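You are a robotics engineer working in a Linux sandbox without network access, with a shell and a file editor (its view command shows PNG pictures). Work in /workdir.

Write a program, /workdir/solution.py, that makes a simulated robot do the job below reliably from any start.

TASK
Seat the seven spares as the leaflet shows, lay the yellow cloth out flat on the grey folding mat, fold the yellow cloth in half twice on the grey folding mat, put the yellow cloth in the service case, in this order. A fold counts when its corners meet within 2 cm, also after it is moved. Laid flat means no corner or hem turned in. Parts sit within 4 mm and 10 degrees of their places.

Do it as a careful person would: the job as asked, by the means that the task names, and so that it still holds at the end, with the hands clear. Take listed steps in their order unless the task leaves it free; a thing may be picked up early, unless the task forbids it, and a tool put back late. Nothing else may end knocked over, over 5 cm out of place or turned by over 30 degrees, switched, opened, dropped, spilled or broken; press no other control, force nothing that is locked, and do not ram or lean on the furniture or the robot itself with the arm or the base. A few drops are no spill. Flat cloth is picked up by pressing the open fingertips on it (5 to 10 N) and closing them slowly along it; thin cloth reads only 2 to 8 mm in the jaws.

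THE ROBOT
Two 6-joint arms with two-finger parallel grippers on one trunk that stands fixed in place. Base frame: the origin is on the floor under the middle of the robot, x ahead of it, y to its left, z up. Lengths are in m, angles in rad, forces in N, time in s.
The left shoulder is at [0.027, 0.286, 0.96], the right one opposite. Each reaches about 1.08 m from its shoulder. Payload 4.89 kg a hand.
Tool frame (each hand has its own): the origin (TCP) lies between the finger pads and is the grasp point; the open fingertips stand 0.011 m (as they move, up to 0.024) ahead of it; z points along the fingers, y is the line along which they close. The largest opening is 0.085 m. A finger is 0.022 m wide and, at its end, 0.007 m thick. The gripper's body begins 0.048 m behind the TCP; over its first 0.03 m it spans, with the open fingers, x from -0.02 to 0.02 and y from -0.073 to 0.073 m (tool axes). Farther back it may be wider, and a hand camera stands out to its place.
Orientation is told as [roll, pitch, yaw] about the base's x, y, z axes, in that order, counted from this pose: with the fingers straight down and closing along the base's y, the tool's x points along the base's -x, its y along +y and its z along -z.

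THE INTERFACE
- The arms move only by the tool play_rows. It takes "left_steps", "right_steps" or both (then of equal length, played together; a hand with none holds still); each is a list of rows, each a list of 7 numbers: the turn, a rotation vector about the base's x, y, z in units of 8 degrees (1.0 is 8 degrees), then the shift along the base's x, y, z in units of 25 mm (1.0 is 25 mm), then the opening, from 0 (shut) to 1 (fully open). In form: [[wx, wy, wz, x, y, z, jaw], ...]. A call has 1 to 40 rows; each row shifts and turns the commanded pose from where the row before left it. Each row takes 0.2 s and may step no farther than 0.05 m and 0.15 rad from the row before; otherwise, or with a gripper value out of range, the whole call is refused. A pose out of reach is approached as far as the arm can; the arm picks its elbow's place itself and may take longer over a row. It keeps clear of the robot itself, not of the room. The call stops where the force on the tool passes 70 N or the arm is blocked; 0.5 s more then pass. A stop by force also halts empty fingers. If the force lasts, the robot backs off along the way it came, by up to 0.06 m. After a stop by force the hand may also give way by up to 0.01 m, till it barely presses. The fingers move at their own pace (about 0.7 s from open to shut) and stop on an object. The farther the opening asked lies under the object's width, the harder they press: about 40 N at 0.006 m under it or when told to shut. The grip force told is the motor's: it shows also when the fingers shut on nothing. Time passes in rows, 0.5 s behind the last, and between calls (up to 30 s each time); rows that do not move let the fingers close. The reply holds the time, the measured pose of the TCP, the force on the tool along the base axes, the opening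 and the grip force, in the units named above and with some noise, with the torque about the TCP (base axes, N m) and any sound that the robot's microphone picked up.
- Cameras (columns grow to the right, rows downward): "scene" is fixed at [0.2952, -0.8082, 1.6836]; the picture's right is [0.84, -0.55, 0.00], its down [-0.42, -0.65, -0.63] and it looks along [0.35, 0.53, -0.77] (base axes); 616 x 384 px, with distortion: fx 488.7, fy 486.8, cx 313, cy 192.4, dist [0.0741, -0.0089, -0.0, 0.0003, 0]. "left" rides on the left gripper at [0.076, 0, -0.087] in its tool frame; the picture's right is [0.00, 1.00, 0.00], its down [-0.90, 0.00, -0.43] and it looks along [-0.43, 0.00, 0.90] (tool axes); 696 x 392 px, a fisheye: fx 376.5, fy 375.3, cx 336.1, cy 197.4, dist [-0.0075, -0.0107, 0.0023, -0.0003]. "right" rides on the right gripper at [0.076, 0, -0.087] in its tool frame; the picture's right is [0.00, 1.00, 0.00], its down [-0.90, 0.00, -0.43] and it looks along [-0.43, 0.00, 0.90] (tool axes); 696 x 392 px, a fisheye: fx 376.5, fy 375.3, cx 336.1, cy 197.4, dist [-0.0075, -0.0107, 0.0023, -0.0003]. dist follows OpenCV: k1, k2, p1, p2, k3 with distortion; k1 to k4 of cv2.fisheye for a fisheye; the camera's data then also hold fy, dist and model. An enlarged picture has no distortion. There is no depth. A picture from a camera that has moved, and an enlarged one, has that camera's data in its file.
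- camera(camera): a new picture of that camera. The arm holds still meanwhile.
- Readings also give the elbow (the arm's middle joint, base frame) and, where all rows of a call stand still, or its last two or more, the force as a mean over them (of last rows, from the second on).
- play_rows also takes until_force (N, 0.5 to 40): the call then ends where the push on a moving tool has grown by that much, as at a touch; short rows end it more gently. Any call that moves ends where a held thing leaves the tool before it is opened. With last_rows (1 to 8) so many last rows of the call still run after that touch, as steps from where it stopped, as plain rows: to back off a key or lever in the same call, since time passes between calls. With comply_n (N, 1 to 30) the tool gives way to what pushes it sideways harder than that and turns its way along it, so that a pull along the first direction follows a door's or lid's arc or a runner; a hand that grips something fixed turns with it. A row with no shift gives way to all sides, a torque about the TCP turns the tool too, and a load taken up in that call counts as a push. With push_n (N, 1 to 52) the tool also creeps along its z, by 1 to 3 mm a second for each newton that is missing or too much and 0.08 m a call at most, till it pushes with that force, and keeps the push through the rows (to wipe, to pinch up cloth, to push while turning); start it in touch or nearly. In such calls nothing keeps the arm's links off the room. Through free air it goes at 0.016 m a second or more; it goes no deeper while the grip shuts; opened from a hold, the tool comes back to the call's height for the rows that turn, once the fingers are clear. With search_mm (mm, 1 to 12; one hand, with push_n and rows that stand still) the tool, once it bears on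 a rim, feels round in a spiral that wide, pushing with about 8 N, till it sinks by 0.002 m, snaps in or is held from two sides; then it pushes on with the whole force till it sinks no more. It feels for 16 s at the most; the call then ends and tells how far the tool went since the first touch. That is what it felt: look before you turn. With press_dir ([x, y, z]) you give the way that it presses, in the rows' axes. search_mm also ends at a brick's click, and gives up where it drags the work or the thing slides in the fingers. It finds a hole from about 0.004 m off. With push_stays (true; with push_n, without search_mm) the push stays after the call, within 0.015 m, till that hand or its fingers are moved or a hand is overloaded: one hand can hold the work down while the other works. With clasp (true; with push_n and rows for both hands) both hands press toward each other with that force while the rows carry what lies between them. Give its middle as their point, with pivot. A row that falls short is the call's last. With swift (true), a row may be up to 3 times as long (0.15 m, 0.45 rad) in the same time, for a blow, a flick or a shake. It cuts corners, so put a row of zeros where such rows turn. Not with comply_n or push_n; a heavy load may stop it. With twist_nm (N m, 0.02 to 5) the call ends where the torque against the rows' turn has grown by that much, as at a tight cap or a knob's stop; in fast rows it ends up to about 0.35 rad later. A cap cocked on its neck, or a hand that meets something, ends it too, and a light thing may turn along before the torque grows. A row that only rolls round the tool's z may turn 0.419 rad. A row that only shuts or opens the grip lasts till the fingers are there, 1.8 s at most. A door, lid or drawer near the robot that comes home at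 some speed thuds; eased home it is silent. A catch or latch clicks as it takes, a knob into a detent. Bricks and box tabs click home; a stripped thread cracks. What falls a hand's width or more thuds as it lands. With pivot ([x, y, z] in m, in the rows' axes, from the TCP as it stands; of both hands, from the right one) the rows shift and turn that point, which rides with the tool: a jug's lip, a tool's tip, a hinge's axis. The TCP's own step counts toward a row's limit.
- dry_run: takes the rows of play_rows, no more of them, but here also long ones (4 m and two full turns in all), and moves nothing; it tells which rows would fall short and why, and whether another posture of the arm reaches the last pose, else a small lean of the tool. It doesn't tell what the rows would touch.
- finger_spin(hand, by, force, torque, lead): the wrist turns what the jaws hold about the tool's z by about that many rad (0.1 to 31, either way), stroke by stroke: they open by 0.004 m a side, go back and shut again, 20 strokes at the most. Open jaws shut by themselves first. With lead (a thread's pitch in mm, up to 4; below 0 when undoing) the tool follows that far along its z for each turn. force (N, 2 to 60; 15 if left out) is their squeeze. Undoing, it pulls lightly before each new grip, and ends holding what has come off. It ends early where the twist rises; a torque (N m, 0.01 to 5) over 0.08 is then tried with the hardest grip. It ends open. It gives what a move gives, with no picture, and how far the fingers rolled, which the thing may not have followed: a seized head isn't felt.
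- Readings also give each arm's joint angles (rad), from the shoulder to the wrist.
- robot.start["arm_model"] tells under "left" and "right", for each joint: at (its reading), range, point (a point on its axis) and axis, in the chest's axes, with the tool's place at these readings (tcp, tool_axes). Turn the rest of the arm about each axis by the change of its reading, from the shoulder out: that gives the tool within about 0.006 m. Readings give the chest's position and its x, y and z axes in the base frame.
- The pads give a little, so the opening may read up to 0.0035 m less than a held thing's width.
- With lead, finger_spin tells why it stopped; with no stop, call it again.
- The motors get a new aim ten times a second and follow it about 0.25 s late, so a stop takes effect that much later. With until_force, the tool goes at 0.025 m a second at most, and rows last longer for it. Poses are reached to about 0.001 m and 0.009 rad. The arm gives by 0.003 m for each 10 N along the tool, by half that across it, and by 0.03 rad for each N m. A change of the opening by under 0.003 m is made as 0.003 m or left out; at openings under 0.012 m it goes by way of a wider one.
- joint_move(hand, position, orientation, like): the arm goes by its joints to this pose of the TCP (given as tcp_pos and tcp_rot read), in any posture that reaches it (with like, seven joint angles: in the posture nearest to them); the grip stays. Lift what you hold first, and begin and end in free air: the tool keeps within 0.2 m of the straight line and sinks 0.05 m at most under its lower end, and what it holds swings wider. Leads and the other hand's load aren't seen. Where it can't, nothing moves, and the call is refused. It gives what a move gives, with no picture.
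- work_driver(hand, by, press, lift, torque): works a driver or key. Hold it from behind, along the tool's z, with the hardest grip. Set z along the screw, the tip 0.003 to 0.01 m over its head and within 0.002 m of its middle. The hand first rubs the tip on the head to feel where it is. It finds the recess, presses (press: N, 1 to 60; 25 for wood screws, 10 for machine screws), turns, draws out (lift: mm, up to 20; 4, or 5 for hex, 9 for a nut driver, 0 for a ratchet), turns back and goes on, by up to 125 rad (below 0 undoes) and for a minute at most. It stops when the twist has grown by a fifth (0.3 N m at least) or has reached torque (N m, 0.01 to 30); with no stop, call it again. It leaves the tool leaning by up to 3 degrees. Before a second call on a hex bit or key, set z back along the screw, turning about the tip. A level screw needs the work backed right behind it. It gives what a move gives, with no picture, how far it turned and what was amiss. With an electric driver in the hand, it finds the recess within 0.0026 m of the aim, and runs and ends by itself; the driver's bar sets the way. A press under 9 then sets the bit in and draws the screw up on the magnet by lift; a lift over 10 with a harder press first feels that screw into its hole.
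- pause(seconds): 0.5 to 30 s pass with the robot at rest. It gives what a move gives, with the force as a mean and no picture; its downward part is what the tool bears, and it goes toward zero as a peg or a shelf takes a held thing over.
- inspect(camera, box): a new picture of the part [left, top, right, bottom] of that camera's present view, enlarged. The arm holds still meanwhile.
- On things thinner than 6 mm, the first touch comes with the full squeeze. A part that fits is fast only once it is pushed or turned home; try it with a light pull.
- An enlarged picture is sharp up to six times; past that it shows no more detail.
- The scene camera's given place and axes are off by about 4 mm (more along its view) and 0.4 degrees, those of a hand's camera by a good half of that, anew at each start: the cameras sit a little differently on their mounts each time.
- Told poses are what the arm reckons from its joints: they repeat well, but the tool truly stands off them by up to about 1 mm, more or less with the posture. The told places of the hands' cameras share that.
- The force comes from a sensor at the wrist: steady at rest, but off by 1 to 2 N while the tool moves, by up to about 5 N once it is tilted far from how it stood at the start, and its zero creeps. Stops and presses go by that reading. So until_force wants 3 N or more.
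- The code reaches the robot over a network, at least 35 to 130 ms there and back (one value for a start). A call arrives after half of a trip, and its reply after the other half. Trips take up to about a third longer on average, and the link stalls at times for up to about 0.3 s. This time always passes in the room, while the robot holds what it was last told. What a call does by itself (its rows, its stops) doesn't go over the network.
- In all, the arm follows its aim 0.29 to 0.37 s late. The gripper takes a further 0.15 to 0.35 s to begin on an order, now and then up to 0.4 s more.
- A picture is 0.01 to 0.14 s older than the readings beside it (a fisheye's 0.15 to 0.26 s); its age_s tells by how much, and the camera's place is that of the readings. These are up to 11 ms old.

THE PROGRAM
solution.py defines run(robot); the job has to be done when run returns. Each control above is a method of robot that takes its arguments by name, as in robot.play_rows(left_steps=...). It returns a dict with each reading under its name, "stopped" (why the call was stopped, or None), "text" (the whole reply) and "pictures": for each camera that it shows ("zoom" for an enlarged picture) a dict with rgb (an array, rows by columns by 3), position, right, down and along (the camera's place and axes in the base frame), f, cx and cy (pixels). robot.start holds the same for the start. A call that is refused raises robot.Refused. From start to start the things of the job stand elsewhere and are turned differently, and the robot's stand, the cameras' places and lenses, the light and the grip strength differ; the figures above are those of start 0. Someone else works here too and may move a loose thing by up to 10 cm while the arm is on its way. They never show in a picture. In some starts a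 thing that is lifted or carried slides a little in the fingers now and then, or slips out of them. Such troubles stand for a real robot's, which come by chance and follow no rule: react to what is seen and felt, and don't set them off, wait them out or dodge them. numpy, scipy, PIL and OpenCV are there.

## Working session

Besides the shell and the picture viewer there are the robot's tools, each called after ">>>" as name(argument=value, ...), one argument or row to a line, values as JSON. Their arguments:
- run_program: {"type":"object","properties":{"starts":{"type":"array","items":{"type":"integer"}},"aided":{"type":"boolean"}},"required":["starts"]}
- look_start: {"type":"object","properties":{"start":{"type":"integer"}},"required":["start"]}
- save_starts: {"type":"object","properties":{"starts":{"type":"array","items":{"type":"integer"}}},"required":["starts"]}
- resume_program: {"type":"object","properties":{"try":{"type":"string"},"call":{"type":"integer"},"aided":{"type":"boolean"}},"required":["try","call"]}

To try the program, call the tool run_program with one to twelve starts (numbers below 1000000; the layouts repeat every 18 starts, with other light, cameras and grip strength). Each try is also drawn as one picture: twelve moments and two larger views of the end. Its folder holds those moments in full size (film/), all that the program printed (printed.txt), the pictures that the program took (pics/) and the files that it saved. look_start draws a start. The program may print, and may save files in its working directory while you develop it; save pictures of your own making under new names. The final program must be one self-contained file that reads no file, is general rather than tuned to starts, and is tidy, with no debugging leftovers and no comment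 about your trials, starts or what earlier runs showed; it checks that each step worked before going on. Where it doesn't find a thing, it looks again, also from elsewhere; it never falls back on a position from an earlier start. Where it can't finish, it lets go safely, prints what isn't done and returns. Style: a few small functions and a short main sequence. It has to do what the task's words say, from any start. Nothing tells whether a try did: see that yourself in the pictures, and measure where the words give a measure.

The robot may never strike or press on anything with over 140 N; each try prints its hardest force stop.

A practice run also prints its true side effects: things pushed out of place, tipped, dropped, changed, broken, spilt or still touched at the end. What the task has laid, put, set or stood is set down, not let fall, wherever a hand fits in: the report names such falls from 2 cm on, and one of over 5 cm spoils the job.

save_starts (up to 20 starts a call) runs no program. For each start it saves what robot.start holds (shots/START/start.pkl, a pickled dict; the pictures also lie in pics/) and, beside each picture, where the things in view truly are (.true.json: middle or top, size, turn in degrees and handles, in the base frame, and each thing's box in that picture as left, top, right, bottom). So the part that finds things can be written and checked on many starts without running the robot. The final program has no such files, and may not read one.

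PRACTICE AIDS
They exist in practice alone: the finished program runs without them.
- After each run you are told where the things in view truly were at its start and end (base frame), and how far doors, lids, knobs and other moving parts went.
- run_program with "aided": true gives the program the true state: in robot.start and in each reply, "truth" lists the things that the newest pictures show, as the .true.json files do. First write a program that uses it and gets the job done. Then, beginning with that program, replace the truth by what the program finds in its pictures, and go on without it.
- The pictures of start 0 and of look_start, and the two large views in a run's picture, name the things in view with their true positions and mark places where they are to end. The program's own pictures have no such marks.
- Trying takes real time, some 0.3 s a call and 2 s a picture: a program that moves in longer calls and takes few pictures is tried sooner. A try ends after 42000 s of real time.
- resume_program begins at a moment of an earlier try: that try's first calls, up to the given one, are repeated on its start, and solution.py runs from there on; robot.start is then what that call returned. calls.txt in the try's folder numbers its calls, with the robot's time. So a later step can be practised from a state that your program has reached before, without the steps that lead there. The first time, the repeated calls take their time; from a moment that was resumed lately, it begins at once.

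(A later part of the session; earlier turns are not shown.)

```bash
cd /workdir && cat src/b_see.py src/c_spares.py
```

```text
# ---------------------------------------------------------------- pictures

def trued(pic, mount):
    """The picture with its camera's place and axes corrected by mount (a turn and a shift)."""
    frame = np.array([pic['right'], pic['down'], pic['along']]).T
    right, down, ahead = (frame @ Rotation.from_rotvec(mount[:3]).as_matrix()).T
    return dict(pic, right=right, down=down, along=ahead, position=pic['position'] + frame @ mount[3:])


def project(pic, points):
    frame = np.array([pic['right'], pic['down'], pic['along']]).T
    x, y, z = np.moveaxis((np.asarray(points, float) - pic['position']) @ frame, -1, 0)
    if pic.get('model') == 'fisheye':
        r = np.hypot(x, y) + 1e-12
        angle = np.arctan2(r, z)
        scale = angle * np.polyval([*pic['dist'][::-1], 1], angle ** 2) / r
    else:
        scale = 1 / np.maximum(z, 1e-6)
    return np.stack([pic['cx'] + pic['f'] * x * scale, pic['cy'] + pic.get('fy', pic['f']) * y * scale], -1)


def unproject(pic, pixel, z):
    """Where the ray through a pixel of an enlarged picture meets height z."""
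    ray = (pixel - [pic['cx'], pic['cy']]) / pic['f'] @ np.array([pic['right'], pic['down']]) + pic['along']
    return pic['position'] + ray * (z - pic['position'][2]) / ray[2]


def sample(pic, places, z):
    """The colours at a grid of places (x, y) at height z, NaN where unseen."""
    u, v = np.moveaxis(project(pic, np.dstack([places, np.full(places.shape[:2], z)])), -1, 0).astype(np.float32)
    return cv2.remap(pic['rgb'].astype(np.float32), u, v, cv2.INTER_LINEAR, borderValue=(np.nan,) * 3)


def grid(mid, half, px):
    """Places px apart round mid: rows along x, columns along y."""
    n = round(half / px)
    return mid[:2] + np.dstack(np.mgrid[-n:n + 1, -n:n + 1]) * px


def blur(image, sigma):
    return cv2.GaussianBlur(image, (0, 0), sigma)


def paint(image, colour):
    """How surely each pixel has a colour, from 0 to 1."""
    red, green, blue = np.moveaxis(np.log(image + 12), -1, 0)
    a, b = red - green, blue - green
    grey = (0.2 - abs(a), 0.2 - abs(b), (a + b) / 2 + 0.13)
    margins = {'green': (-0.05 - a, -0.04 - b, a + 0.7), 'red': (a - 1.1,), 'blue': (-0.5 - a, b - 0.05),
               'orange': (a - 0.08, 1 - a, -0.35 - b), 'brown': (a - 0.05, -0.25 - b),
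               'amber': (a - 0.05, 0.6 - a, -0.85 - b), 'yellow': (a + 0.02, 0.45 - a, -0.6 - b),
               'pale': (0.18 - abs(a), b + 0.45, green - 5), 'grey': grey, 'dark': (*grey, 5.2 - green),
               'white': ((green - 5.22) / 6, 0.25 - abs(a)), 'black': ((4.5 - np.maximum(red, green)) / 18,)}[colour]
    return np.nan_to_num(np.clip(0.5 + 12 * np.min(margins, 0), 0, 1))


def edges(image):
    """Edge directions as complex numbers of twice their angle, about 1 long on a clear edge."""
    dx, dy = np.nan_to_num(np.gradient(np.atleast_3d(blur(np.log(image + 25), 1)), axis=(0, 1)))
    field = ((dx + 1j * dy) ** 2).sum(-1)
    return field / (2.5 * blur(abs(field), 3) + 0.002)


def foam_only(image):
    """One channel in which the foam's top stands out from both the dark walls and the orange floors of its pockets."""
    shade = image[..., 2:] - 0.55 * image[..., :1]
    return 100 * np.clip(shade / np.median(np.r_[shade[shade > 8], 25]), 0.4, 1.3)


def circle(radius, x=0, y=0):
    """Outlines are given in mm and kept as rows of (x, y, normal) in m."""
    out = along(np.arange(0, 360, 7.5)).T
    return np.c_[([x, y] + radius * out) / 1000, out]


def stroke(a, b):
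    dx, dy = unit(np.subtract(b, a))
    count = int(np.clip(norm(np.subtract(b, a)) / 2.5, 2, 14))
    return np.c_[np.linspace(a, b, count + 2)[1:-1] / 1000, np.tile([dy, -dx], (count, 1))]


def box(dx, dy, x=0, y=0):
    corners = np.array([[dx, dy], [-dx, dy], [-dx, -dy], [dx, -dy]]) + [x, y]
    return np.vstack([stroke(a, b) for a, b in zip(corners, np.roll(corners, -1, 0))])


def match(pics, marks, mid, reach, px, turns=(0,), floor=TABLE):
    """Scores for every turn and place near mid. A mark is (mm above floor, outline, 'edge', 'rim' or colour, weight)."""
    pad = int(max(norm(shape[:, :2]).max() for _, shape, _, _ in marks) / px) + 2
    half = round(reach / px)
    size = 2 * half + 1
    score, seen = np.zeros((len(turns), size, size), np.float32), np.zeros((size, size))
    for pic in pics:
        maps = {z: sample(pic, grid(mid, (half + pad) * px, px), floor + z / 1000) for z in {mark[0] for mark in marks}}
        fields = {}
        for z, shape, cue, weight in marks:
            if (z, cue) not in fields:
                image = foam_only(maps[z]) if cue == 'rim' else maps[z]
                fields[z, cue] = edges(image) if cue in ('edge', 'rim') else paint(image, cue)
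            field = fields[z, cue]
            for k, turn in enumerate(turns):
                cells = np.rint(turned(shape[:, :2], turn) / px).astype(int) + pad
                ways = (turned(shape[:, 2:], turn) @ [1, -1j]) ** 2 if np.iscomplexobj(field) else np.ones(len(shape))
                for (i, j), way in zip(cells, (ways * weight / len(shape)).tolist()):
                    score[k] += (field[i:i + size, j:j + size] * way).real
        seen += ~np.isnan(maps[z][pad:-pad, pad:-pad, 0])
    return score / np.maximum(seen, min(2, len(pics))) / sum(max(mark[3], 0) for mark in marks)


def locate(pics, marks, mid, reach, px, turns=(0,), floor=TABLE):
    """The best score near mid and its pose (x, y, turn)."""
    score = match(pics, marks, mid, reach, px, turns, floor)
    k, i, j = np.unravel_index(score.argmax(), score.shape)
    return score.max(), np.r_[mid[:2] + (np.array([i, j]) - round(reach / px)) * px, turns[k]]


def calibrate(pics, landmarks, pose, px):
    """How a camera truly sits on its hand, from a thing's landmarks (mark, place on it) in several views."""
    sightings = []
    for pic in pics:
        for mark, spot in landmarks:
            score, at = locate([pic], [mark], placed(spot, pose), 50 * px, px, (pose[2],))
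            z = TABLE + mark[0] / 1000
            if score > 0.3:
                sightings.append((pic, project(pic, [*at[:2], z]), z, spot))

    def misses(x):
        seen = [unproject(trued(pic, x[:6]), pixel, z)[:2] - placed(spot, x[6:]) for pic, pixel, z, spot in sightings]
        return np.r_[np.ravel(seen) / 0.0003, x[:3] / 0.004, x[3:6] / 0.0025]

    fit = least_squares(misses, np.r_[np.zeros(6), pose], loss='soft_l1', x_scale='jac')
    log('   calib', len(sightings), np.degrees(fit.x[:3]), fit.x[3:6] * 1000, fit.x[6:], np.median(abs(fit.fun)) * 0.3)  #D
    return fit.x[:6], fit.x[6:]


# ---------------------------------------------------------------- finding the mat, the case and the spares

# Per spare, in m: radius, height, width between the pads, height of the fingertips over its foot.
SPARES = {'filter': (0.012, 0.049, 0.024, 0.027), 'grease': (0.020, 0.045, 0.040, 0.024),
          'oil': (0.015, 0.085, 0.030, 0.030), 'shock': (0.010, 0.061, 0.016, 0.034),
          'relay': (0.019, 0.044, 0.028, 0.024), 'cup': (0.015, 0.043, 0.014, 0.026)}
# Its bands from foot to top, in mm: from, to, radius, colour.
BANDS = {'filter': [(0, 8, 12, 'black'), (8, 41, 11.5, 'amber'), (41, 49, 12, 'black')],
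         'grease': [(0, 34, 19.7, 'white'), (34, 45, 20, 'black')],
         'oil': [(0, 20, 15, 'white'), (20, 46, 15, 'red'), (46, 55, 13, 'white'), (61, 70, 8.4, 'red')],
         'shock': [(0, 28, 8, 'black'), (33, 45, 8, 'black'), (55, 61, 6, 'white')],
         'relay': [(0, 7, 14, 'black'), (7, 44, 13.5, 'orange')],
         'cup': [(0, 26, 13.5, 'blue'), (26, 38, 8.3, 'brown')]}
LOOKS = {
    ('filter', 'upright'): [(45, circle(12), 'edge', 2), (49, circle(7), 'dark', 1), (25, circle(9), 'green', -1),
                            (49, circle(17), 'dark', -0.4), (49, circle(4), 'pale', -1)],
    ('grease', 'upright'): [(40, circle(20), 'edge', 1.5), (45, circle(16), 'grey', 1), (45, circle(4), 'pale', 0.5),
                            (20, circle(16), 'green', -1), (45, circle(16), 'pale', -0.7)],
    ('oil', 'upright'): [(48, circle(15), 'edge', 1), (67, circle(8.4), 'edge', 1), (70, circle(6), 'red', 1),
                         (53, circle(12.5), 'pale', 0.6), (20, circle(11), 'green', -1)],
    ('shock', 'upright'): [(58, circle(6), 'edge', 2), (61, circle(3.5), 'pale', 1), (61, circle(9), 'pale', -0.7),
                           (20, circle(5), 'green', -1), (20, circle(6), 'brown', -1), (20, circle(6), 'blue', -1)],
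    ('relay', 'upright'): [(43, box(13.4, 13.4), 'edge', 2), (44, box(10, 10), 'orange', 1),
                           (22, circle(10), 'green', -1), (30, circle(28), 'orange', -0.4)],
    ('cup', 'upright'): [(19, circle(14), 'edge', 1), (43, circle(4.3), 'edge', 0.5), (19, circle(12), 'blue', 1.2),
                         (37, circle(5), 'blue', -0.6), (37, circle(5), 'green', -1)],
    ('grease', 'inverted'): [(42, circle(19.7), 'edge', 2), (45, circle(15), 'pale', 1), (45, circle(5), 'dark', -1)],
    ('relay', 'inverted'): [(42, box(14, 14), 'edge', 2), (44, box(10, 10), 'dark', 1), (44, box(18, 18), 'dark', -1)]}


def lying_looks(name):
    """Marks of a spare on its side, about its middle, with its top toward +x."""
    axis, middle = max(band[2] for band in BANDS[name]), SPARES[name][1] * 500
    marks = []
    for a, b, r, colour in BANDS[name]:
        a, b, top = a - middle, b - middle, axis + 0.95 * r
        sides = [np.vstack([stroke((a, y), (b, y)) for y in (-out, out)]) for out in (r, r + 5)]
        ends = np.vstack([stroke((x, -0.6 * r), (x, 0.6 * r)) for x in (a, b)])
        marks += [(top if name == 'relay' else axis, sides[0], 'edge', (b - a) / 25), (top, ends, 'edge', 0.7),
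                  (top, box(0.35 * (b - a), 0.55 * r, (a + b) / 2), colour, 1), (axis, sides[1], colour, -0.4)]
    return marks


LOOKS.update({(name, 'lying'): lying_looks(name) for name in SPARES})
LOOKS['cup', 'lying'][0] = (14, stroke((-19, -14), (-19, 14)), 'blue', 1)
LOOKS['cup', 'lying'] += [(14, box(17, 18, -8), 'blue', -1)]
LOOKS['grease', 'lying'] += [(38, box(3, 14, 17), 'white', -1), (38, box(14, 12, -6), 'white', 1)]
# The leaflet's order, with each pocket's place on the case (mm) and its outline.
POCKETS = [('filter', (122.5, -62), circle(13.4)), ('grease', (119.5, 0), circle(21.4)),
           ('oil', (122.5, 62), circle(16.4)), ('shock', (64.5, -24), circle(9.4)),
           ('relay', (64.5, 23), box(15.4, 15.4)), ('cup', (66.5, -69), circle(16.4)), ('cup', (66.5, 69), circle(16.4))]
FOAM = [(19, shape + np.r_[spot, 0, 0] / 1000, 'rim', 1) for _, spot, shape in POCKETS]
CASE = [(22, box(152, 96), 'edge', 2), (10, box(70, 70, -59), 'orange', 1),
        (19, stroke((94, -80), (94, 80)), 'dark', 1), (0, box(175, 119), 'orange', -1)]
MAT = [(2, box(178, 178), 'edge', 1), (2, box(165, 165), 'grey', 1), (2, box(165, 165), 'green', -0.5),
       (0, box(190, 190), 'green', 0.5)]
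BRINK = [(0, stroke((0, -150), (0, 150)), 'edge', 1), (0, stroke((5, -150), (5, 150)), 'green', 1),
         (0, stroke((-5, -150), (-5, 150)), 'green', -1)]
LEAFLET = [(0, stroke((0, -210), (0, 210)), 'edge', 1), (10, stroke((4, -205), (4, 205)), 'pale', 1),
           (0, stroke((-12, -200), (-12, 200)), 'pale', -0.7), (0, stroke((-12, -200), (-12, 200)), 'green', 0.5),
           *[(10, stroke((4, y - 8), (4, y + 8)), 'pale', 0.2 if abs(y) < 210 else -0.3) for y in (-220, -200, 200, 220)]]
MAT_TOP, CASE_FLOOR, FOAM_TOP = TABLE + 0.002, TABLE + 0.004, TABLE + 0.019
Spare = namedtuple('Spare', 'name pose state floor sure', defaults=('upright', TABLE, True))


def search(arms, hand, marks, name, near=None):
    """Find a large thing from high up, from elsewhere if the first view does not show it."""
    side = 1 if hand == 'left' else -1
    for x, y in (0.42, 0.25), (0.6, 0.2), (0.5, 0.45), (0.55, 0.02):
        arms.go(hand, dict(p=[x, side * y, TABLE + 0.46], yaw=0))
        mid, reach = (np.array([x + 0.2, side * y]), 0.45) if near is None else (near, 0.2)
        score, pose = locate([arms.look(hand)], marks, mid, reach, 0.003, range(-30, 31, 3))
        log('   search', name, score, pose)  #D
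        if score > 0.6:
            return pose
    raise Unfinished(f'the {name} was not found')


def find_mat(arms):
    """Find the mat and the table's front edge, and calibrate the left camera on the mat's corners."""
    mat = search(arms, 'left', MAT, 'folding mat')
    pics = [arms.view('left', np.r_[mat[:2], MAT_TOP], 0.27, height, yaw, back=0.06)
            for height, yaw in ((0.36, 0), (0.36, 90), (0.22, 90), (0.22, -90), (0.36, -90))]
    _, mat = locate(pics, MAT[:1], mat, 0.015, 0.001, mat[2] + np.arange(-3, 3.1, 0.5))
    corners = [((2, np.vstack([stroke((-15 * a, 0), (-70 * a, 0)), stroke((0, -15 * b), (0, -70 * b))]), 'edge', 1),
                0.1775 * np.array([a, b])) for a in (1, -1) for b in (1, -1)]
    arms.mount['left'], mat = calibrate(pics, corners, mat, 0.0004)
    log('   mat', mat, [t['top'] for t in arms.thing('mat')])  #D
    score, brink = locate([trued(pic, arms.mount['left']) for pic in pics], BRINK, mat[:2] - [0.24, 0], 0.06, 0.001)
    log('   brink', score, brink, brink[0] - mat[0])  #D
    if score < 0.4:
        raise Unfinished("the table's edge was not found")
    return mat, brink[0]


def pocket(k, case):
    return np.r_[placed(np.divide(POCKETS[k][1], 1000), case), case[2]]


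def foam_view(arms, case, height=0.17, yaw=0):
    return arms.view('right', np.r_[placed([0.094, 0], case), FOAM_TOP], 0.12, height, yaw, back=0)


def sight_case(pic, case, filled=0):
    """The case's pose from its rim and empty pockets, or None if they are not about where they were."""
    marks = FOAM[filled:] + [(24, box(152, 96), 'edge', 1)]
    score, rough = locate([pic], marks, case, 0.03, 0.0008, case[2] + np.arange(-6, 6.1, 1))
    _, pose = locate([pic], marks, rough, 0.003, 0.00025, rough[2] + np.arange(-1.2, 1.3, 0.2))
    log('   case', round(score, 2), pose)  #D
    return pose if score > 0.4 else None


def find_case(arms, filled=0, case=None):
    """The case's pose; it is searched for if it is not where it last stood."""
    for yaw in 0, -90, 90, 0:
        rough = search(arms, 'right', CASE, 'service case') if case is None else case
        pic = foam_view(arms, rough, yaw=yaw) if FOAM[filled:] else arms.view('right', np.r_[rough[:2], FOAM_TOP], 0.2, 0.32, yaw)
        case = sight_case(pic, rough, filled)
        if case is not None:
            return case
    raise Unfinished('the pockets of the case were not found')


def calibrate_on_case(arms, case):
    pics = [foam_view(arms, case, height, yaw) for height, yaw in ((0.14, 0), (0.14, -90), (0.28, -90), (0.28, 90), (0.14, 90))]
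    landmarks = [((19, shape, 'rim', 1), np.divide(spot, 1000)) for _, spot, shape in POCKETS]
    arms.mount['right'], case = calibrate(pics, landmarks, case, 0.0002)
    return case


def floor_at(places, scene):
    """The height of what a spare would lie on."""
    x, y = np.moveaxis(local(places, scene.case), -1, 0)
    in_case, on_mat = (abs(x) < 0.152) & (abs(y) < 0.096), abs(local(places, scene.mat)).max(-1) < 0.178
< truncated lines 272-328 >
...d, 10), floor), kind, floor) for kind, marks in LOOKS.items()
                for floor in {under, min(under, CASE_FLOOR) if kind[1] == 'upright' else under}]
        score, pose, kind, floor = max(fits, key=lambda fit: fit[0] + 0.12 * (fit[2][0] == name))
        log('   examine', arms.n, name, pose, floor, ['%s %s %.2f' % (*f[2], f[0]) for f in sorted(fits, key=lambda f: -f[0])[:3]], [((t['centre'][:2] - pose[:2]) * 1000, t['tilt']) for t in arms.thing(name) if norm(t['centre'][:2] - pose[:2]) < 0.04])  #D
        if kind[0] != name or score < 0.4 or off_limits(pose[:2], scene):
            return None
        if norm(pose[:2] - at[:2]) < 0.015 and floor_at(pose[:2], scene) == under:
            break
        at = pose
    turns = pose[2] + np.arange(-7.5, 7.6, 1.5) if len(turns_of(*kind, 10)) > 1 else (0,)
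    _, pose = locate(pics, LOOKS[kind], pose, 0.002, 0.00025, turns, floor)
    if kind[1] != 'upright': pickle.dump((pics, name, kind, pose, floor, arms.truth), open('ex_%03d.pkl' % arms.n, 'wb'))  #D
    if kind == ('filter', 'lying'):
        pose[2] = filter_heading(pics, pose, floor)
    return Spare(name, pose, kind[1], floor, score > 0.55 or floor == TABLE)


def tries_at(at, failures):
    return sum(norm(at[:2] - failure[:2]) < 0.008 for failure in failures)


def find_spare(arms, scene, name, guesses, failures):
    """A spare at a guessed place or wherever it has got to, but not where three attempts have failed."""
    areas = [guess[:2] for guess in guesses[:1]]
    areas += list(placed([[0.03, -0.23], [0.03, 0.1], [0.03, -0.5], [0.28, -0.3], [0.03, 0.4]], scene.case))
    wider = (spare.pose for mid in areas for spare in spot_spares(arms, scene, mid, [name] * 4, fallen=True))
    for at in chain(guesses, wider):
        spare = tries_at(at, failures) < 3 and examine(arms, scene, name, at)
        if spare and tries_at(spare.pose, failures) < 3:
            return spare
    raise Unfinished(f'the {name} was not found')


# ---------------------------------------------------------------- seating the spares

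DROP = []  #D
def grip_height(name, floor):
    return floor + SPARES[name][3] + tip_ahead(SPARES[name][2])


def obstacles(scene):
    """Points (x, y, z) on the case's walls, the leaflet and the other spares."""
    walls = [np.linspace((x, -0.094), (x, 0.094), 40) for x in (-0.15, 0.035, 0.15)]
    walls += [np.linspace((-0.15, y), (0.15, y), 60) for y in (-0.094, 0.094)]
    points = [(*at, TABLE + 0.024) for at in placed(np.vstack(walls), scene.case)]
    points += [(*placed([0.36 * z, y], scene.leaflet), TABLE + z) for z in (0.03, 0.08, 0.14) for y in np.linspace(-0.22, 0.22, 45)]
    seated = [Spare(POCKETS[k][0], pocket(k, scene.case), floor=CASE_FLOOR) for k in range(scene.filled)]
    for name, pose, _, floor, _ in scene.loose + seated:
        radius, height = SPARES[name][:2]
        for r, z in (radius, min(height, 0.024 if name == 'cup' else 0.058)), (0.008, height):
            points += [(*pose[:2] + r * along(a), floor + z) for a in range(0, 360, 20)]
    return np.array(points)


def clearance(at, yaw, opening, tips, scene):
    """The least room round the open hand with its fingertips at height tips, up to 2 cm."""
    points = obstacles(scene)
    points = points[points[:, 2] > tips]
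    x, y = abs(local(points, np.r_[at[:2], yaw])).T
    up = points[:, 2] - tips
    out = np.minimum(0.073, opening / 2 + np.interp(up, [0, 0.02, 0.04, 0.06], [0.008, 0.011, 0.026, 0.05]))
    return np.maximum(x - np.interp(up, [0.025, 0.04], [0.012, 0.02]), y - out).min(initial=0.02)


def best_yaw(spare, gap, scene):
    """The hand's yaw with the most room round a standing spare."""
    _, _, width, tips = SPARES[spare.name]
    yaws = wrap(spare.pose[2], 90) + np.array([-90, 0, 90]) if spare.name == 'relay' else np.arange(-90, 91, 10)
    return max(yaws[abs(yaws) < 105],
               key=lambda yaw: clearance(spare.pose, yaw, width + gap, spare.floor + tips - 0.003, scene) - 2e-5 * abs(yaw))


def holds(arms, name):
    return abs(arms.width('right') - SPARES[name][2]) < 0.0045


def let_go(arms, gap=0.01):
    arms.go('right', dict(w=min(OPEN, arms.width('right') + gap)))
    arms.go('right', dict(by=[0, 0, 0.09]), step=0.02)


def lower(arms, at, z, **goal):
    """Lower the right hand until it feels something; gives how far over z that is."""
    arms.go('right', dict(p=[*at, z - 0.011], **goal), step=0.002, until_force=4)
    return arms.pos('right')[2] - z


def pick(arms, spare, scene):
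    """Grip a standing spare, checking on the way down that it is still there; tells whether it is in the hand."""
    name, pose, _, floor, _ = spare
    _, height, width, _ = SPARES[name]
    arms.go('right', dict(p=[*pose[:2], TABLE + 0.15], yaw=best_yaw(spare, 0.018, scene), w=width + 0.018),
            dict(p=[*pose[:2], floor + min(height, 0.055) + 0.03]), step=0.03)
    pic = arms.look('right', np.r_[pose[:2], floor + 0.04], 0.04)
    still_there, _ = locate([pic], LOOKS[name, 'upright'], pose, 0.004, 0.0004, (pose[2],), floor)
    log('   still %.2f' % still_there)  #D
    if still_there > 0.15 and arms.go('right', dict(p=[*pose[:2], grip_height(name, floor)]), step=0.005, until_force=5):
        arms.go('right', dict(w=width - 0.012))
        arms.say('grip', 'right')  #D
        if holds(arms, name):
            return True
    let_go(arms)
    return False


def carry(arms, to, yaw, scene, radius, below):
    """Carry a spare that ends below under the hand over a point, as low as may be; tells whether it is still held."""
    start, points, width = arms.pos('right')[:2], obstacles(scene), arms.width('right')

    def needed(via):
        path = np.vstack([np.linspace(start, via, 40), np.linspace(via, to, 40)])
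        gap = norm(points[:, None, :2] - path).min(1)
        return max([TABLE + 0.024 + below, *points[gap < radius + 0.006, 2] + below,
                    *points[gap < width / 2 + 0.03, 2] + tip_ahead(width)]) + 0.012

    via = min([(start + to) / 2 + r * along(a) for r in (0, 0.04, 0.08) for a in range(90, 271, 45)], key=needed)
    z = needed(via)
    log('   carry foot %.3f' % (z - below - TABLE), via - (start + to) / 2)  #D
    for goal in dict(p=[*start, z]), dict(p=[*via, z], yaw=yaw), dict(p=[*to, z]):
        if not arms.go('right', goal, step=0.022) and arms.reading['stopped'] or arms.width('right') < arms.jaw['right'] + 0.004:
            arms.say('LOST', 'right')  #D
            return False
        if DROP and scene.filled not in DROP and np.random.default_rng(arms.n + int(start[0] * 1e5)).random() < (0.3 if goal['p'][0] == start[0] else 1):  #D
            DROP.append(scene.filled); arms.go('right', dict(by=[*(to - via) * 0.6 * (arms.n % 3 > 0) * ('yaw' in goal), 0.005], tilt=(25, 10))); arms.go('right', dict(w=0.07)); arms.go('right', dict(by=[0, 0, 0.03], tilt=(0, 0))); return False  #D
    return True


def load(arms):
    """The force and torque on the right hand, at rest."""
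    readings = [arms.robot.pause(seconds=0.5) for _ in range(2)]
    arms.n += 2  #D
    return np.mean([[r['right_mean force'], r['right_wrist_torque']] for r in readings], 0)


def insert(arms, name, at):
    """Lower the held spare into its pocket. Where it lands on the rim, the wrist's torque tells on which side."""
    z = grip_height(name, CASE_FLOOR)
    spots = at + np.array([r * along(a) for r, n in ((0, 1), (0.0017, 6), (0.0034, 12)) for a in np.arange(n) * 360 / n])
    odds = -norm(spots - at) / 0.002
    for _ in range(5):
        spot = spots[odds.argmax()]
        arms.go('right', dict(p=[*spot, z + 0.024]), step=0.015)
        free = load(arms)
        high = lower(arms, spot, z)
        arms.say('down %.1f' % (high * 1000), 'right')  #D
        if high > 0.003 and holds(arms, name):
            arms.move({'right': {}, 'n': 6}, push_n=7, push_stays=True)
            force, torque = load(arms) - free
            contact = (np.array([-torque[1], torque[0]]) - (z - CASE_FLOOR) * force[:2]) / max(force[2], 5)
            arms.say('push %.1f' % ((arms.pos('right')[2] - z) * 1000), 'right'); log('     lever', contact * 1000)  #D
            if name == 'filter' or norm(contact) < 0.004:
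                arms.move({'right': {}, 'n': 6}, push_n=25)
                arms.say('firm %.1f' % ((arms.pos('right')[2] - z) * 1000), 'right')  #D
            odds -= 10 * (norm(spots - spot) < 0.001) + (spots - spot) @ contact / (norm(spots - spot) + 0.001) / 0.005
        if not holds(arms, name) or arms.pos('right')[2] - z < 0.0095:
            return holds(arms, name)
    return False


def press_home(arms, name, at):
    """Press a spare to the floor of its pocket with the shut fingers; tells whether its top ends at the right height."""
    z = CASE_FLOOR + SPARES[name][1] + tip_ahead(0)
    arms.go('right', dict(p=[*at, z + 0.035], w=0), dict(p=[*at, z + 0.016]), step=0.015)
    high = lower(arms, at, z)
    for force in 20, 35, 50:
        arms.say('top %.1f' % (high * 1000), 'right')  #D
        if high > 0.0015:
            arms.move({'right': {}, 'n': 8}, push_n=force)
            arms.go('right', dict(p=[*at, z + high + 0.003]))
            high = lower(arms, at, z)
        else: break  #D
    arms.go('right', dict(by=[0, 0, 0.06]), step=0.02)
    return -0.008 < high < 0.003


def seat(arms, spare, scene):
    """Bring a standing spare into the next pocket; tells whether it sits. If it will not go in, it is put back."""
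    name, target = spare.name, pocket(scene.filled, scene.case)
    if norm(spare.pose[:2] - target[:2]) < 0.003 and spare.floor == CASE_FLOOR:
        return press_home(arms, name, target[:2])
    if not pick(arms, spare, scene):
        return False
    home_yaw, yaw = arms.angles('right')[0], best_yaw(Spare(name, target, floor=CASE_FLOOR), 0.01, scene)
    size = SPARES[name][0], grip_height(name, 0)
    inserted = carry(arms, target[:2], yaw, scene, *size) and insert(arms, name, target[:2])
    if not inserted and holds(arms, name) and carry(arms, spare.pose[:2], home_yaw, scene, *size):
        lower(arms, spare.pose[:2], grip_height(name, spare.floor))
    let_go(arms)
    return inserted and press_home(arms, name, target[:2])


def fetch(arms, spare, scene, bench, tries):
    """Lay a fallen spare along the bench, a free spot of the mat; tells whether the grip found it."""
    name, pose, state, floor, _ = spare
    height, across = SPARES[name][1], max(band[2] for band in BANDS[name]) / 500
    tips = floor + (0.003 if state == 'lying' else height - 0.018)
    grips = [(placed([x * height, 0], pose), 0, across + 0.014) for x in (0, -0.2, 0.2, -0.45, 0.45)]
    if height < 0.07:
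        length = height if state == 'lying' else across
        grips[3:3] = [(placed([0, y], pose), 90, length + 0.014) for y in (0, -0.008, 0.008)]
    grips.sort(key=lambda grip: -min(0.002, clearance(grip[0], pose[2] + grip[1], grip[2], tips + 0.003, scene)))
    at, turn, opening = grips[2 * tries]
    arms.go('right', dict(p=[*at, TABLE + 0.15], yaw=wrap(pose[2] + turn + 25, 180) - 25, w=opening), dict(p=[*at, tips + 0.06]))
    arms.go('right', dict(p=[*at, tips + tip_ahead(opening - 0.02)]), step=0.004, until_force=5)
    z = arms.pos('right')[2] - floor
    arms.go('right', dict(w=0))
    arms.say('fetch', 'right')  #D
    gripped = arms.width('right') > 0.006
    if gripped and carry(arms, bench[:2], bench[2] + turn, scene, height / 2 + norm(at - pose[:2]), z):
        arms.go('right', dict(p=[*bench[:2], MAT_TOP + z + 0.02]), step=0.02)
        lower(arms, bench[:2], MAT_TOP + z)
    let_go(arms, 0.016)
    return gripped


def roll_over(arms, spare, yaw):
    """Turn a spare on the bench by a quarter turn: an inverted one onto its side, a lying one onto its foot."""
    name, pose, state, _, _ = spare
    radius, height, _, _ = SPARES[name]
    if state == 'lying':
        yaw, ahead, before, after = 35 + wrap(pose[2] - 35), 0.034 - height / 2, max(0.026, radius + 0.008), 0.034
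    else:
        ahead, before, after = 0.012, 0.036, radius + 0.012
    at = placed([ahead, 0], np.r_[pose[:2], yaw])
    arms.go('right', dict(p=[*at, TABLE + 0.12], yaw=yaw, w=2 * radius + 0.02), dict(tilt=(-50, 0)),
            dict(p=[*at, MAT_TOP + before + 0.04], tilt=(-50, 0)))
    arms.go('right', dict(p=[*at, MAT_TOP + before], tilt=(-50, 0)), step=0.004, until_force=5)
    arms.go('right', dict(w=0))
    arms.say('roll', 'right')  #D
    arms.go('right', dict(by=[0, 0, 0.025]), dict(p=[*at, MAT_TOP + after + 0.018], tilt=(40, 0)), step=0.015)
    lower(arms, at, MAT_TOP + after, tilt=(40, 0))
    arms.say('rolled', 'right')  #D
    let_go(arms, 0.03)
    arms.go('right', dict(p=[*at, TABLE + 0.15]))


def seat_next(arms, scene):
    """Seat the leaflet's next spare; if it has fallen over, it is first stood up on the mat."""
    names = [name for name, _, _ in POCKETS[scene.filled:]]
    bench = placed([-0.07, -0.055], scene.mat)
    bench = np.r_[bench, heading(bench - ARM_ROOT['right'][:2]) - 95]
    guesses, failures, stale = [], [], all(other.name != names[0] for other in scene.loose)
    for attempt in range(18):
        if stale:
            scene.loose, stale = spot_spares(arms, scene, placed([0.03, -0.23], scene.case), names), False
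        spare = find_spare(arms, scene, names[0], guesses + [other.pose for other in scene.loose if other.name == names[0]], failures)
        scene.loose = [other for other in scene.loose if norm(other.pose[:2] - spare.pose[:2]) > 0.02]
        period = 180 if spare.state == 'lying' else 90 if spare.name == 'relay' else 1
        if spare.state == 'upright':
            sits = seat(arms, spare, scene)
            log('SEAT', scene.filled, spare.name, attempt, sits)  #D
            guesses, stale, scene.filled = [arms.pos('right')], True, scene.filled + sits
            scene.case = find_case(arms, scene.filled, scene.case)
            if sits:
                return
            failures += [spare.pose] * (1 if spare.sure else 2)
            continue
        if norm(spare.pose[:2] - bench[:2]) < 0.04 and abs(wrap(spare.pose[2] - bench[2], period)) < 11:
            roll_over(arms, spare, bench[2])
        elif not fetch(arms, spare, scene, bench, tries_at(spare.pose, failures)):
            failures += [spare.pose] * (1 if spare.sure else 2)
        guesses = [arms.pos('right')]
    raise Unfinished(f'the {names[0]} could not be seated')


def survey(arms):
    """Find the mat, the table's edge, the leaflet and the case, and calibrate both hand cameras on them."""
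    arms.move({hand: dict(by=[0, 0, TABLE + 0.46 - arms.pos(hand)[2]]) for hand in HANDS})
    arms.park('right')
    mat, brink = find_mat(arms)
    arms.park('left')
    case = calibrate_on_case(arms, find_case(arms))
    leaflet = search(arms, 'right', LEAFLET, 'leaflet', placed([0.36, 0.03], case))
    return SimpleNamespace(mat=mat, brink=brink, leaflet=leaflet, case=case, loose=[], filled=0)
```

```bash
cd /workdir && cat src/m_cloth.py src/m_spares.py src/x_v.py src/x_dev.py src/m_h1.py build.sh b.sh; cat dev/ends.py; nproc; du -sh runs; df -h . | tail -1
```

```text
def run(robot):
    arms = Arms(robot)
    try:
        vars(P).update(vars(variant())); CAP[0] = 620
        scene = survey(arms); scene.filled = 7
        pickle.dump((scene.mat, scene.leaflet, scene.case, arms.mount), open('scene.pkl', 'wb'))
        pack_cloth(arms, scene)
    except Unfinished as e:
        print('not done:', e); log('not done', e)
    except Exception:
        import traceback; log(traceback.format_exc()); print('BUG')


def run(robot):
    arms = Arms(robot)
    try:
        scene = survey(arms)
        
        while scene.filled < len(POCKETS):
            seat_next(arms, scene)
    except Unfinished as e:
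        print('not done:', e)
    except Exception:  #D
        import traceback; log(traceback.format_exc()); print('BUG')  #D
    arms.say('end', 'right')  #D


def variant():
    import fcntl
    with open('/workdir/queue.txt', 'r+') as f:
        fcntl.flock(f, fcntl.LOCK_EX); lines = f.read().split('\n'); f.seek(0); f.truncate(); f.write('\n'.join(lines[1:]))
    log('VARIANT', lines[0])
    return SimpleNamespace(**eval('dict(%s)' % lines[0]))


def report(arms, scene, at, tag):
    cloth = find_cloth(arms, scene, at)
    flaws(cloth, 0.012); truth_gaps(arms)
    log(tag, arms.n, round(arms.reading['clock']))
    return cloth


def report_case(arms, scene, tag='STOW'):
    cloth = see_cloth(arms, scene, placed([-0.059, 0], scene.case), 'right', 0.14)
    if cloth: flaws(cloth, 0.012); log('   in case', local(cloth.outline, scene.case).min(0) + [0.059, 0], local(cloth.outline, scene.case).max(0) + [0.059, 0]); truth_gaps(arms)
    log(tag, arms.n, round(arms.reading['clock']))
    sideview(arms, np.r_[placed([-0.059, 0], scene.case), 0.75], 'case', 0.1)
    return cloth


def truth_cloth(arms, hand='left'):
    r = arms.robot.camera(camera='scene'); arms.n += 1; arms.truth = r.get('truth')
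    t = arms.thing('yellow cloth')[0]
    return np.array(t['own_corners']), t['lies_open']


def square(C):
    m = C.mean(0)
    return {k: C[np.argmax((C - m)[:, :2] @ v)] for k, v in dict(nl=(-1, 1), nr=(-1, -1), fl=(1, 1), fr=(1, -1)).items()}


def snap(arms, hand, at, r, tag):
    pic = arms.look(hand, at, r)
    cv2.imwrite('sv_%03d_%s.jpg' % (arms.n, tag), pic['rgb'][::-1, ::-1, ::-1])
    t = arms.thing('yellow cloth')
    if t: log('   snap', arms.n, tag, t[0]['lies_open'], t[0]['own_corners'])


def observe(arms, hand, at, yaw, dist=0.16, height=0.09, pitch=40):
    arms.go(hand, dict(p=[*(at[:2] - along(yaw) * dist), TABLE + height + 0.08], yaw=yaw, tilt=(pitch, 0), w=OPEN), dict(by=[0, 0, -0.08]))


def topview(arms, mat, tag, side=True):
    arms.move({'right': dict(p=[mat[0] - 0.15, mat[1] - 0.36, 1.0], yaw=0), 'left': dict(w=OPEN, by=[0, 0, 0.1])})
    pic = arms.view('left', np.r_[mat[:2], MAT_TOP], 0.23, 0.36, 0, back=0.06)
    im = np.nan_to_num(sample(pic, grid(mat, 0.2, 0.0005), 0.744)).astype(np.uint8)[..., ::-1].copy()
    t = arms.thing('yellow cloth')[0]; C = np.array(t['own_corners'])
    for j, c in enumerate(C):
        q = ((c[:2] - mat[:2]) / 0.0005 + 400)[::-1].astype(int); cv2.circle(im, tuple(q), 4, (0, 0, 255), -1); cv2.putText(im, '%d' % round((c[2] - 0.743) * 1000), tuple(q + [6, -6]), 0, 0.8, (255, 0, 0), 2)
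    cv2.imwrite('sv_%03d_%s.jpg' % (arms.n, tag), im)
    pickle.dump((pic, t, mat), open('sv_%03d_%s.pkl' % (arms.n, tag), 'wb'))
    log('   top', arms.n, tag, t['lies_open'], C.tolist(), 'sides', norm(C - np.roll(C, 1, 0)).round(3), 'diag', norm(C - np.roll(C, 2, 0))[:2].round(3))
    if side: sideview(arms, np.r_[C.mean(0)[:2], 0.75], tag)
    return C


def sideview(arms, p, tag, r=0.17):
    sc = arms.lens.get('scene')
    if sc is None: sc = arms.lens['scene'] = arms.robot.camera(camera='scene')['pictures']['scene']; arms.n += 1
    uv = project(sc, p); s = r / norm(p - sc['position']) * sc['f']
    b = np.clip([uv[0] - s * 1.2, uv[1] - s * 1.2, uv[0] + s * 1.2, uv[1] + s * 1.2], 0, [616, 384, 616, 384])
    r = arms.robot.inspect(camera='scene', box=[int(v) for v in b]); arms.n += 1; arms.truth = r.get('truth')
    cv2.imwrite('sv_%03d_%s_s.jpg' % (arms.n, tag), r['pictures']['zoom']['rgb'][..., ::-1])
    log('   side', arms.n, tag, [t['own_corners'] for t in arms.thing('yellow cloth')])
MAT_TOP = TABLE + 0.002


def resumed(robot, state):
    arms = Arms(robot)
    mat, leaflet, case, mount = state
    arms.mount = {h: np.array(m) for h, m in mount.items()}
    return arms, SimpleNamespace(mat=np.array(mat), brink=mat[0] - 0.218, leaflet=np.array(leaflet), case=np.array(case), loose=[], filled=7)


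def run(robot):
    try:
        vars(P).update(vars(variant()))
        globals()['SNAP'] = P.snap
        arms, scene = resumed(robot, STATE[P.s])
        cloth = report(arms, scene, placed([-0.03, -0.05], scene.mat), 'START')
        if '1' in P.op:
            fold_once(arms, scene, cloth); release(arms)
            cloth = report(arms, scene, placed([-0.1, -0.05], scene.mat), 'FOLD1')
            sideview(arms, np.r_[cloth.outline.mean(0), 0.75], 'f1', 0.15)
        if '2' in P.op:
            fold_again(arms, scene, cloth); release(arms)
            cloth = report(arms, scene, placed([-0.03, -0.05], scene.mat), 'FOLD2')
            sideview(arms, np.r_[cloth.outline.mean(0), 0.75], 'f2', 0.1)
        if 'p' in P.op:
            press_crease(arms, scene, cloth)
            cloth = report(arms, scene, placed([-0.03, -0.05], scene.mat), 'PRESSED')
            sideview(arms, np.r_[cloth.outline.mean(0), 0.75], 'pressed', 0.1)
        if 'c' in P.op:
            stow_corner(arms, scene, cloth); release(arms); report_case(arms, scene)
        if 'e' in P.op:
            stow_edge(arms, scene, cloth); release(arms); report_case(arms, scene)
        if 'd' in P.op:
            draw_out(arms, scene, cloth); release(arms)
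            cloth = report(arms, scene, placed([-0.16, -0.05], scene.mat), 'DRAWN'); log('   out', scene.brink - corners_of(cloth)[[0, 3], 0])
            sideview(arms, np.r_[cloth.outline.mean(0), 0.75], 'out', 0.1)
        if 's' in P.op:
            stow(arms, scene, cloth); release(arms); report_case(arms, scene)
        if 'r' in P.op:
            stand_by(arms, 'left', scene)
            for m in (0.638, 0.143), (0.688, 0.193), (0.738, 0.193), (0.788, 0.143), (0.688, 0.093), (0.788, -0.007):
                y = m[1] + np.clip(0.03 - 0.3 * m[1], -0.005, 0.03) + 0.057; b = m[0] - 0.218
                log(m, round(y, 3), [(pitch, next((sl for sl in range(50, 0, -5) if arms.can(*[on_hem({'right': (y, pitch, side)}, b - 0.045, z, sl, 0.06) for z in (0.03, -0.024)])), 0)) for side, pitch in ((1, 0), (1, -15), (-1, 0), (-1, 15))])
    except Exception:
        import traceback; log(traceback.format_exc()); print('BUG')
#!/bin/bash
# usage: build.sh files...   (dev build);  FINAL=1 build.sh files...
cd /workdir/src
if [ -n "$FINAL" ]; then cat "$@" | grep -v '#D$' > ../solution.py; else cat "$@" > ../solution.py; fi
cd ..; python3 -c "import ast;ast.parse(open('solution.py').read())" && wc -l solution.py
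#!/bin/bash
./build.sh a_base.py b_see.py c_spares.py d_see.py e_flat.py $( [ -f src/f_fold.py ] && echo f_fold.py ) x_dev.py state.py "$@"
import sys,glob,re
for r in sorted(glob.glob('runs/%s_start*'%sys.argv[1]), key=lambda r:int(r.split('start')[1])):
    if sys.argv[2:] and r.split('start')[1] not in sys.argv[2:]: continue
    L=open(r+'/log.txt').read().split('\n'); s=int(r.split('start')[1]); print('==',s,'layout',s%18)
    k=next((i for i,l in enumerate(L) if l.startswith('FLAT')),len(L)-3)
    out=''; stage=None
    for l in L[k:]:
        m=re.match(r'\s*(\d+)\s+\d+s\(\s*\d+\) (\w+)\s+(\w+).* w=(\S+) .*g=(\d+)',l)
        if m:
            if m[2] not in ('up','draped','over','gathered'): out+=' %s:%s %.1f/%s'%(m[2],m[3][0],float(m[4])*1000,m[5])
        elif 'SHAPE' in l or ' hang ' in l: out+=' '+re.sub(' +',' ',l.strip()).replace('SHAPE','')
        elif any(t in l for t in ('not done','STOPPED','SHORT','Error','LANDED','SOUND')): out+=' !'+l[:100]
        elif re.match('FLAT|FOLD|STOW',l): stage=l
        elif 'GAPS' in l and stage:
            g=eval(l[l.find('['):l.find(']')+1]); g2=eval(l[l.find('2d')+3:l.find(' z ')])
            gs='' if 'FLAT' in stage else (g[2:4] if 'FOLD1' in stage else (max(g),max(g2)))
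            print(' ',stage,gs,re.sub(' +',' ',l[l.find(' z '):]),'|',out); out=''; stage=None
    if out: print('  ',out)
2
12G	runs
/dev/vda        252G   14G   69G  17% /
```

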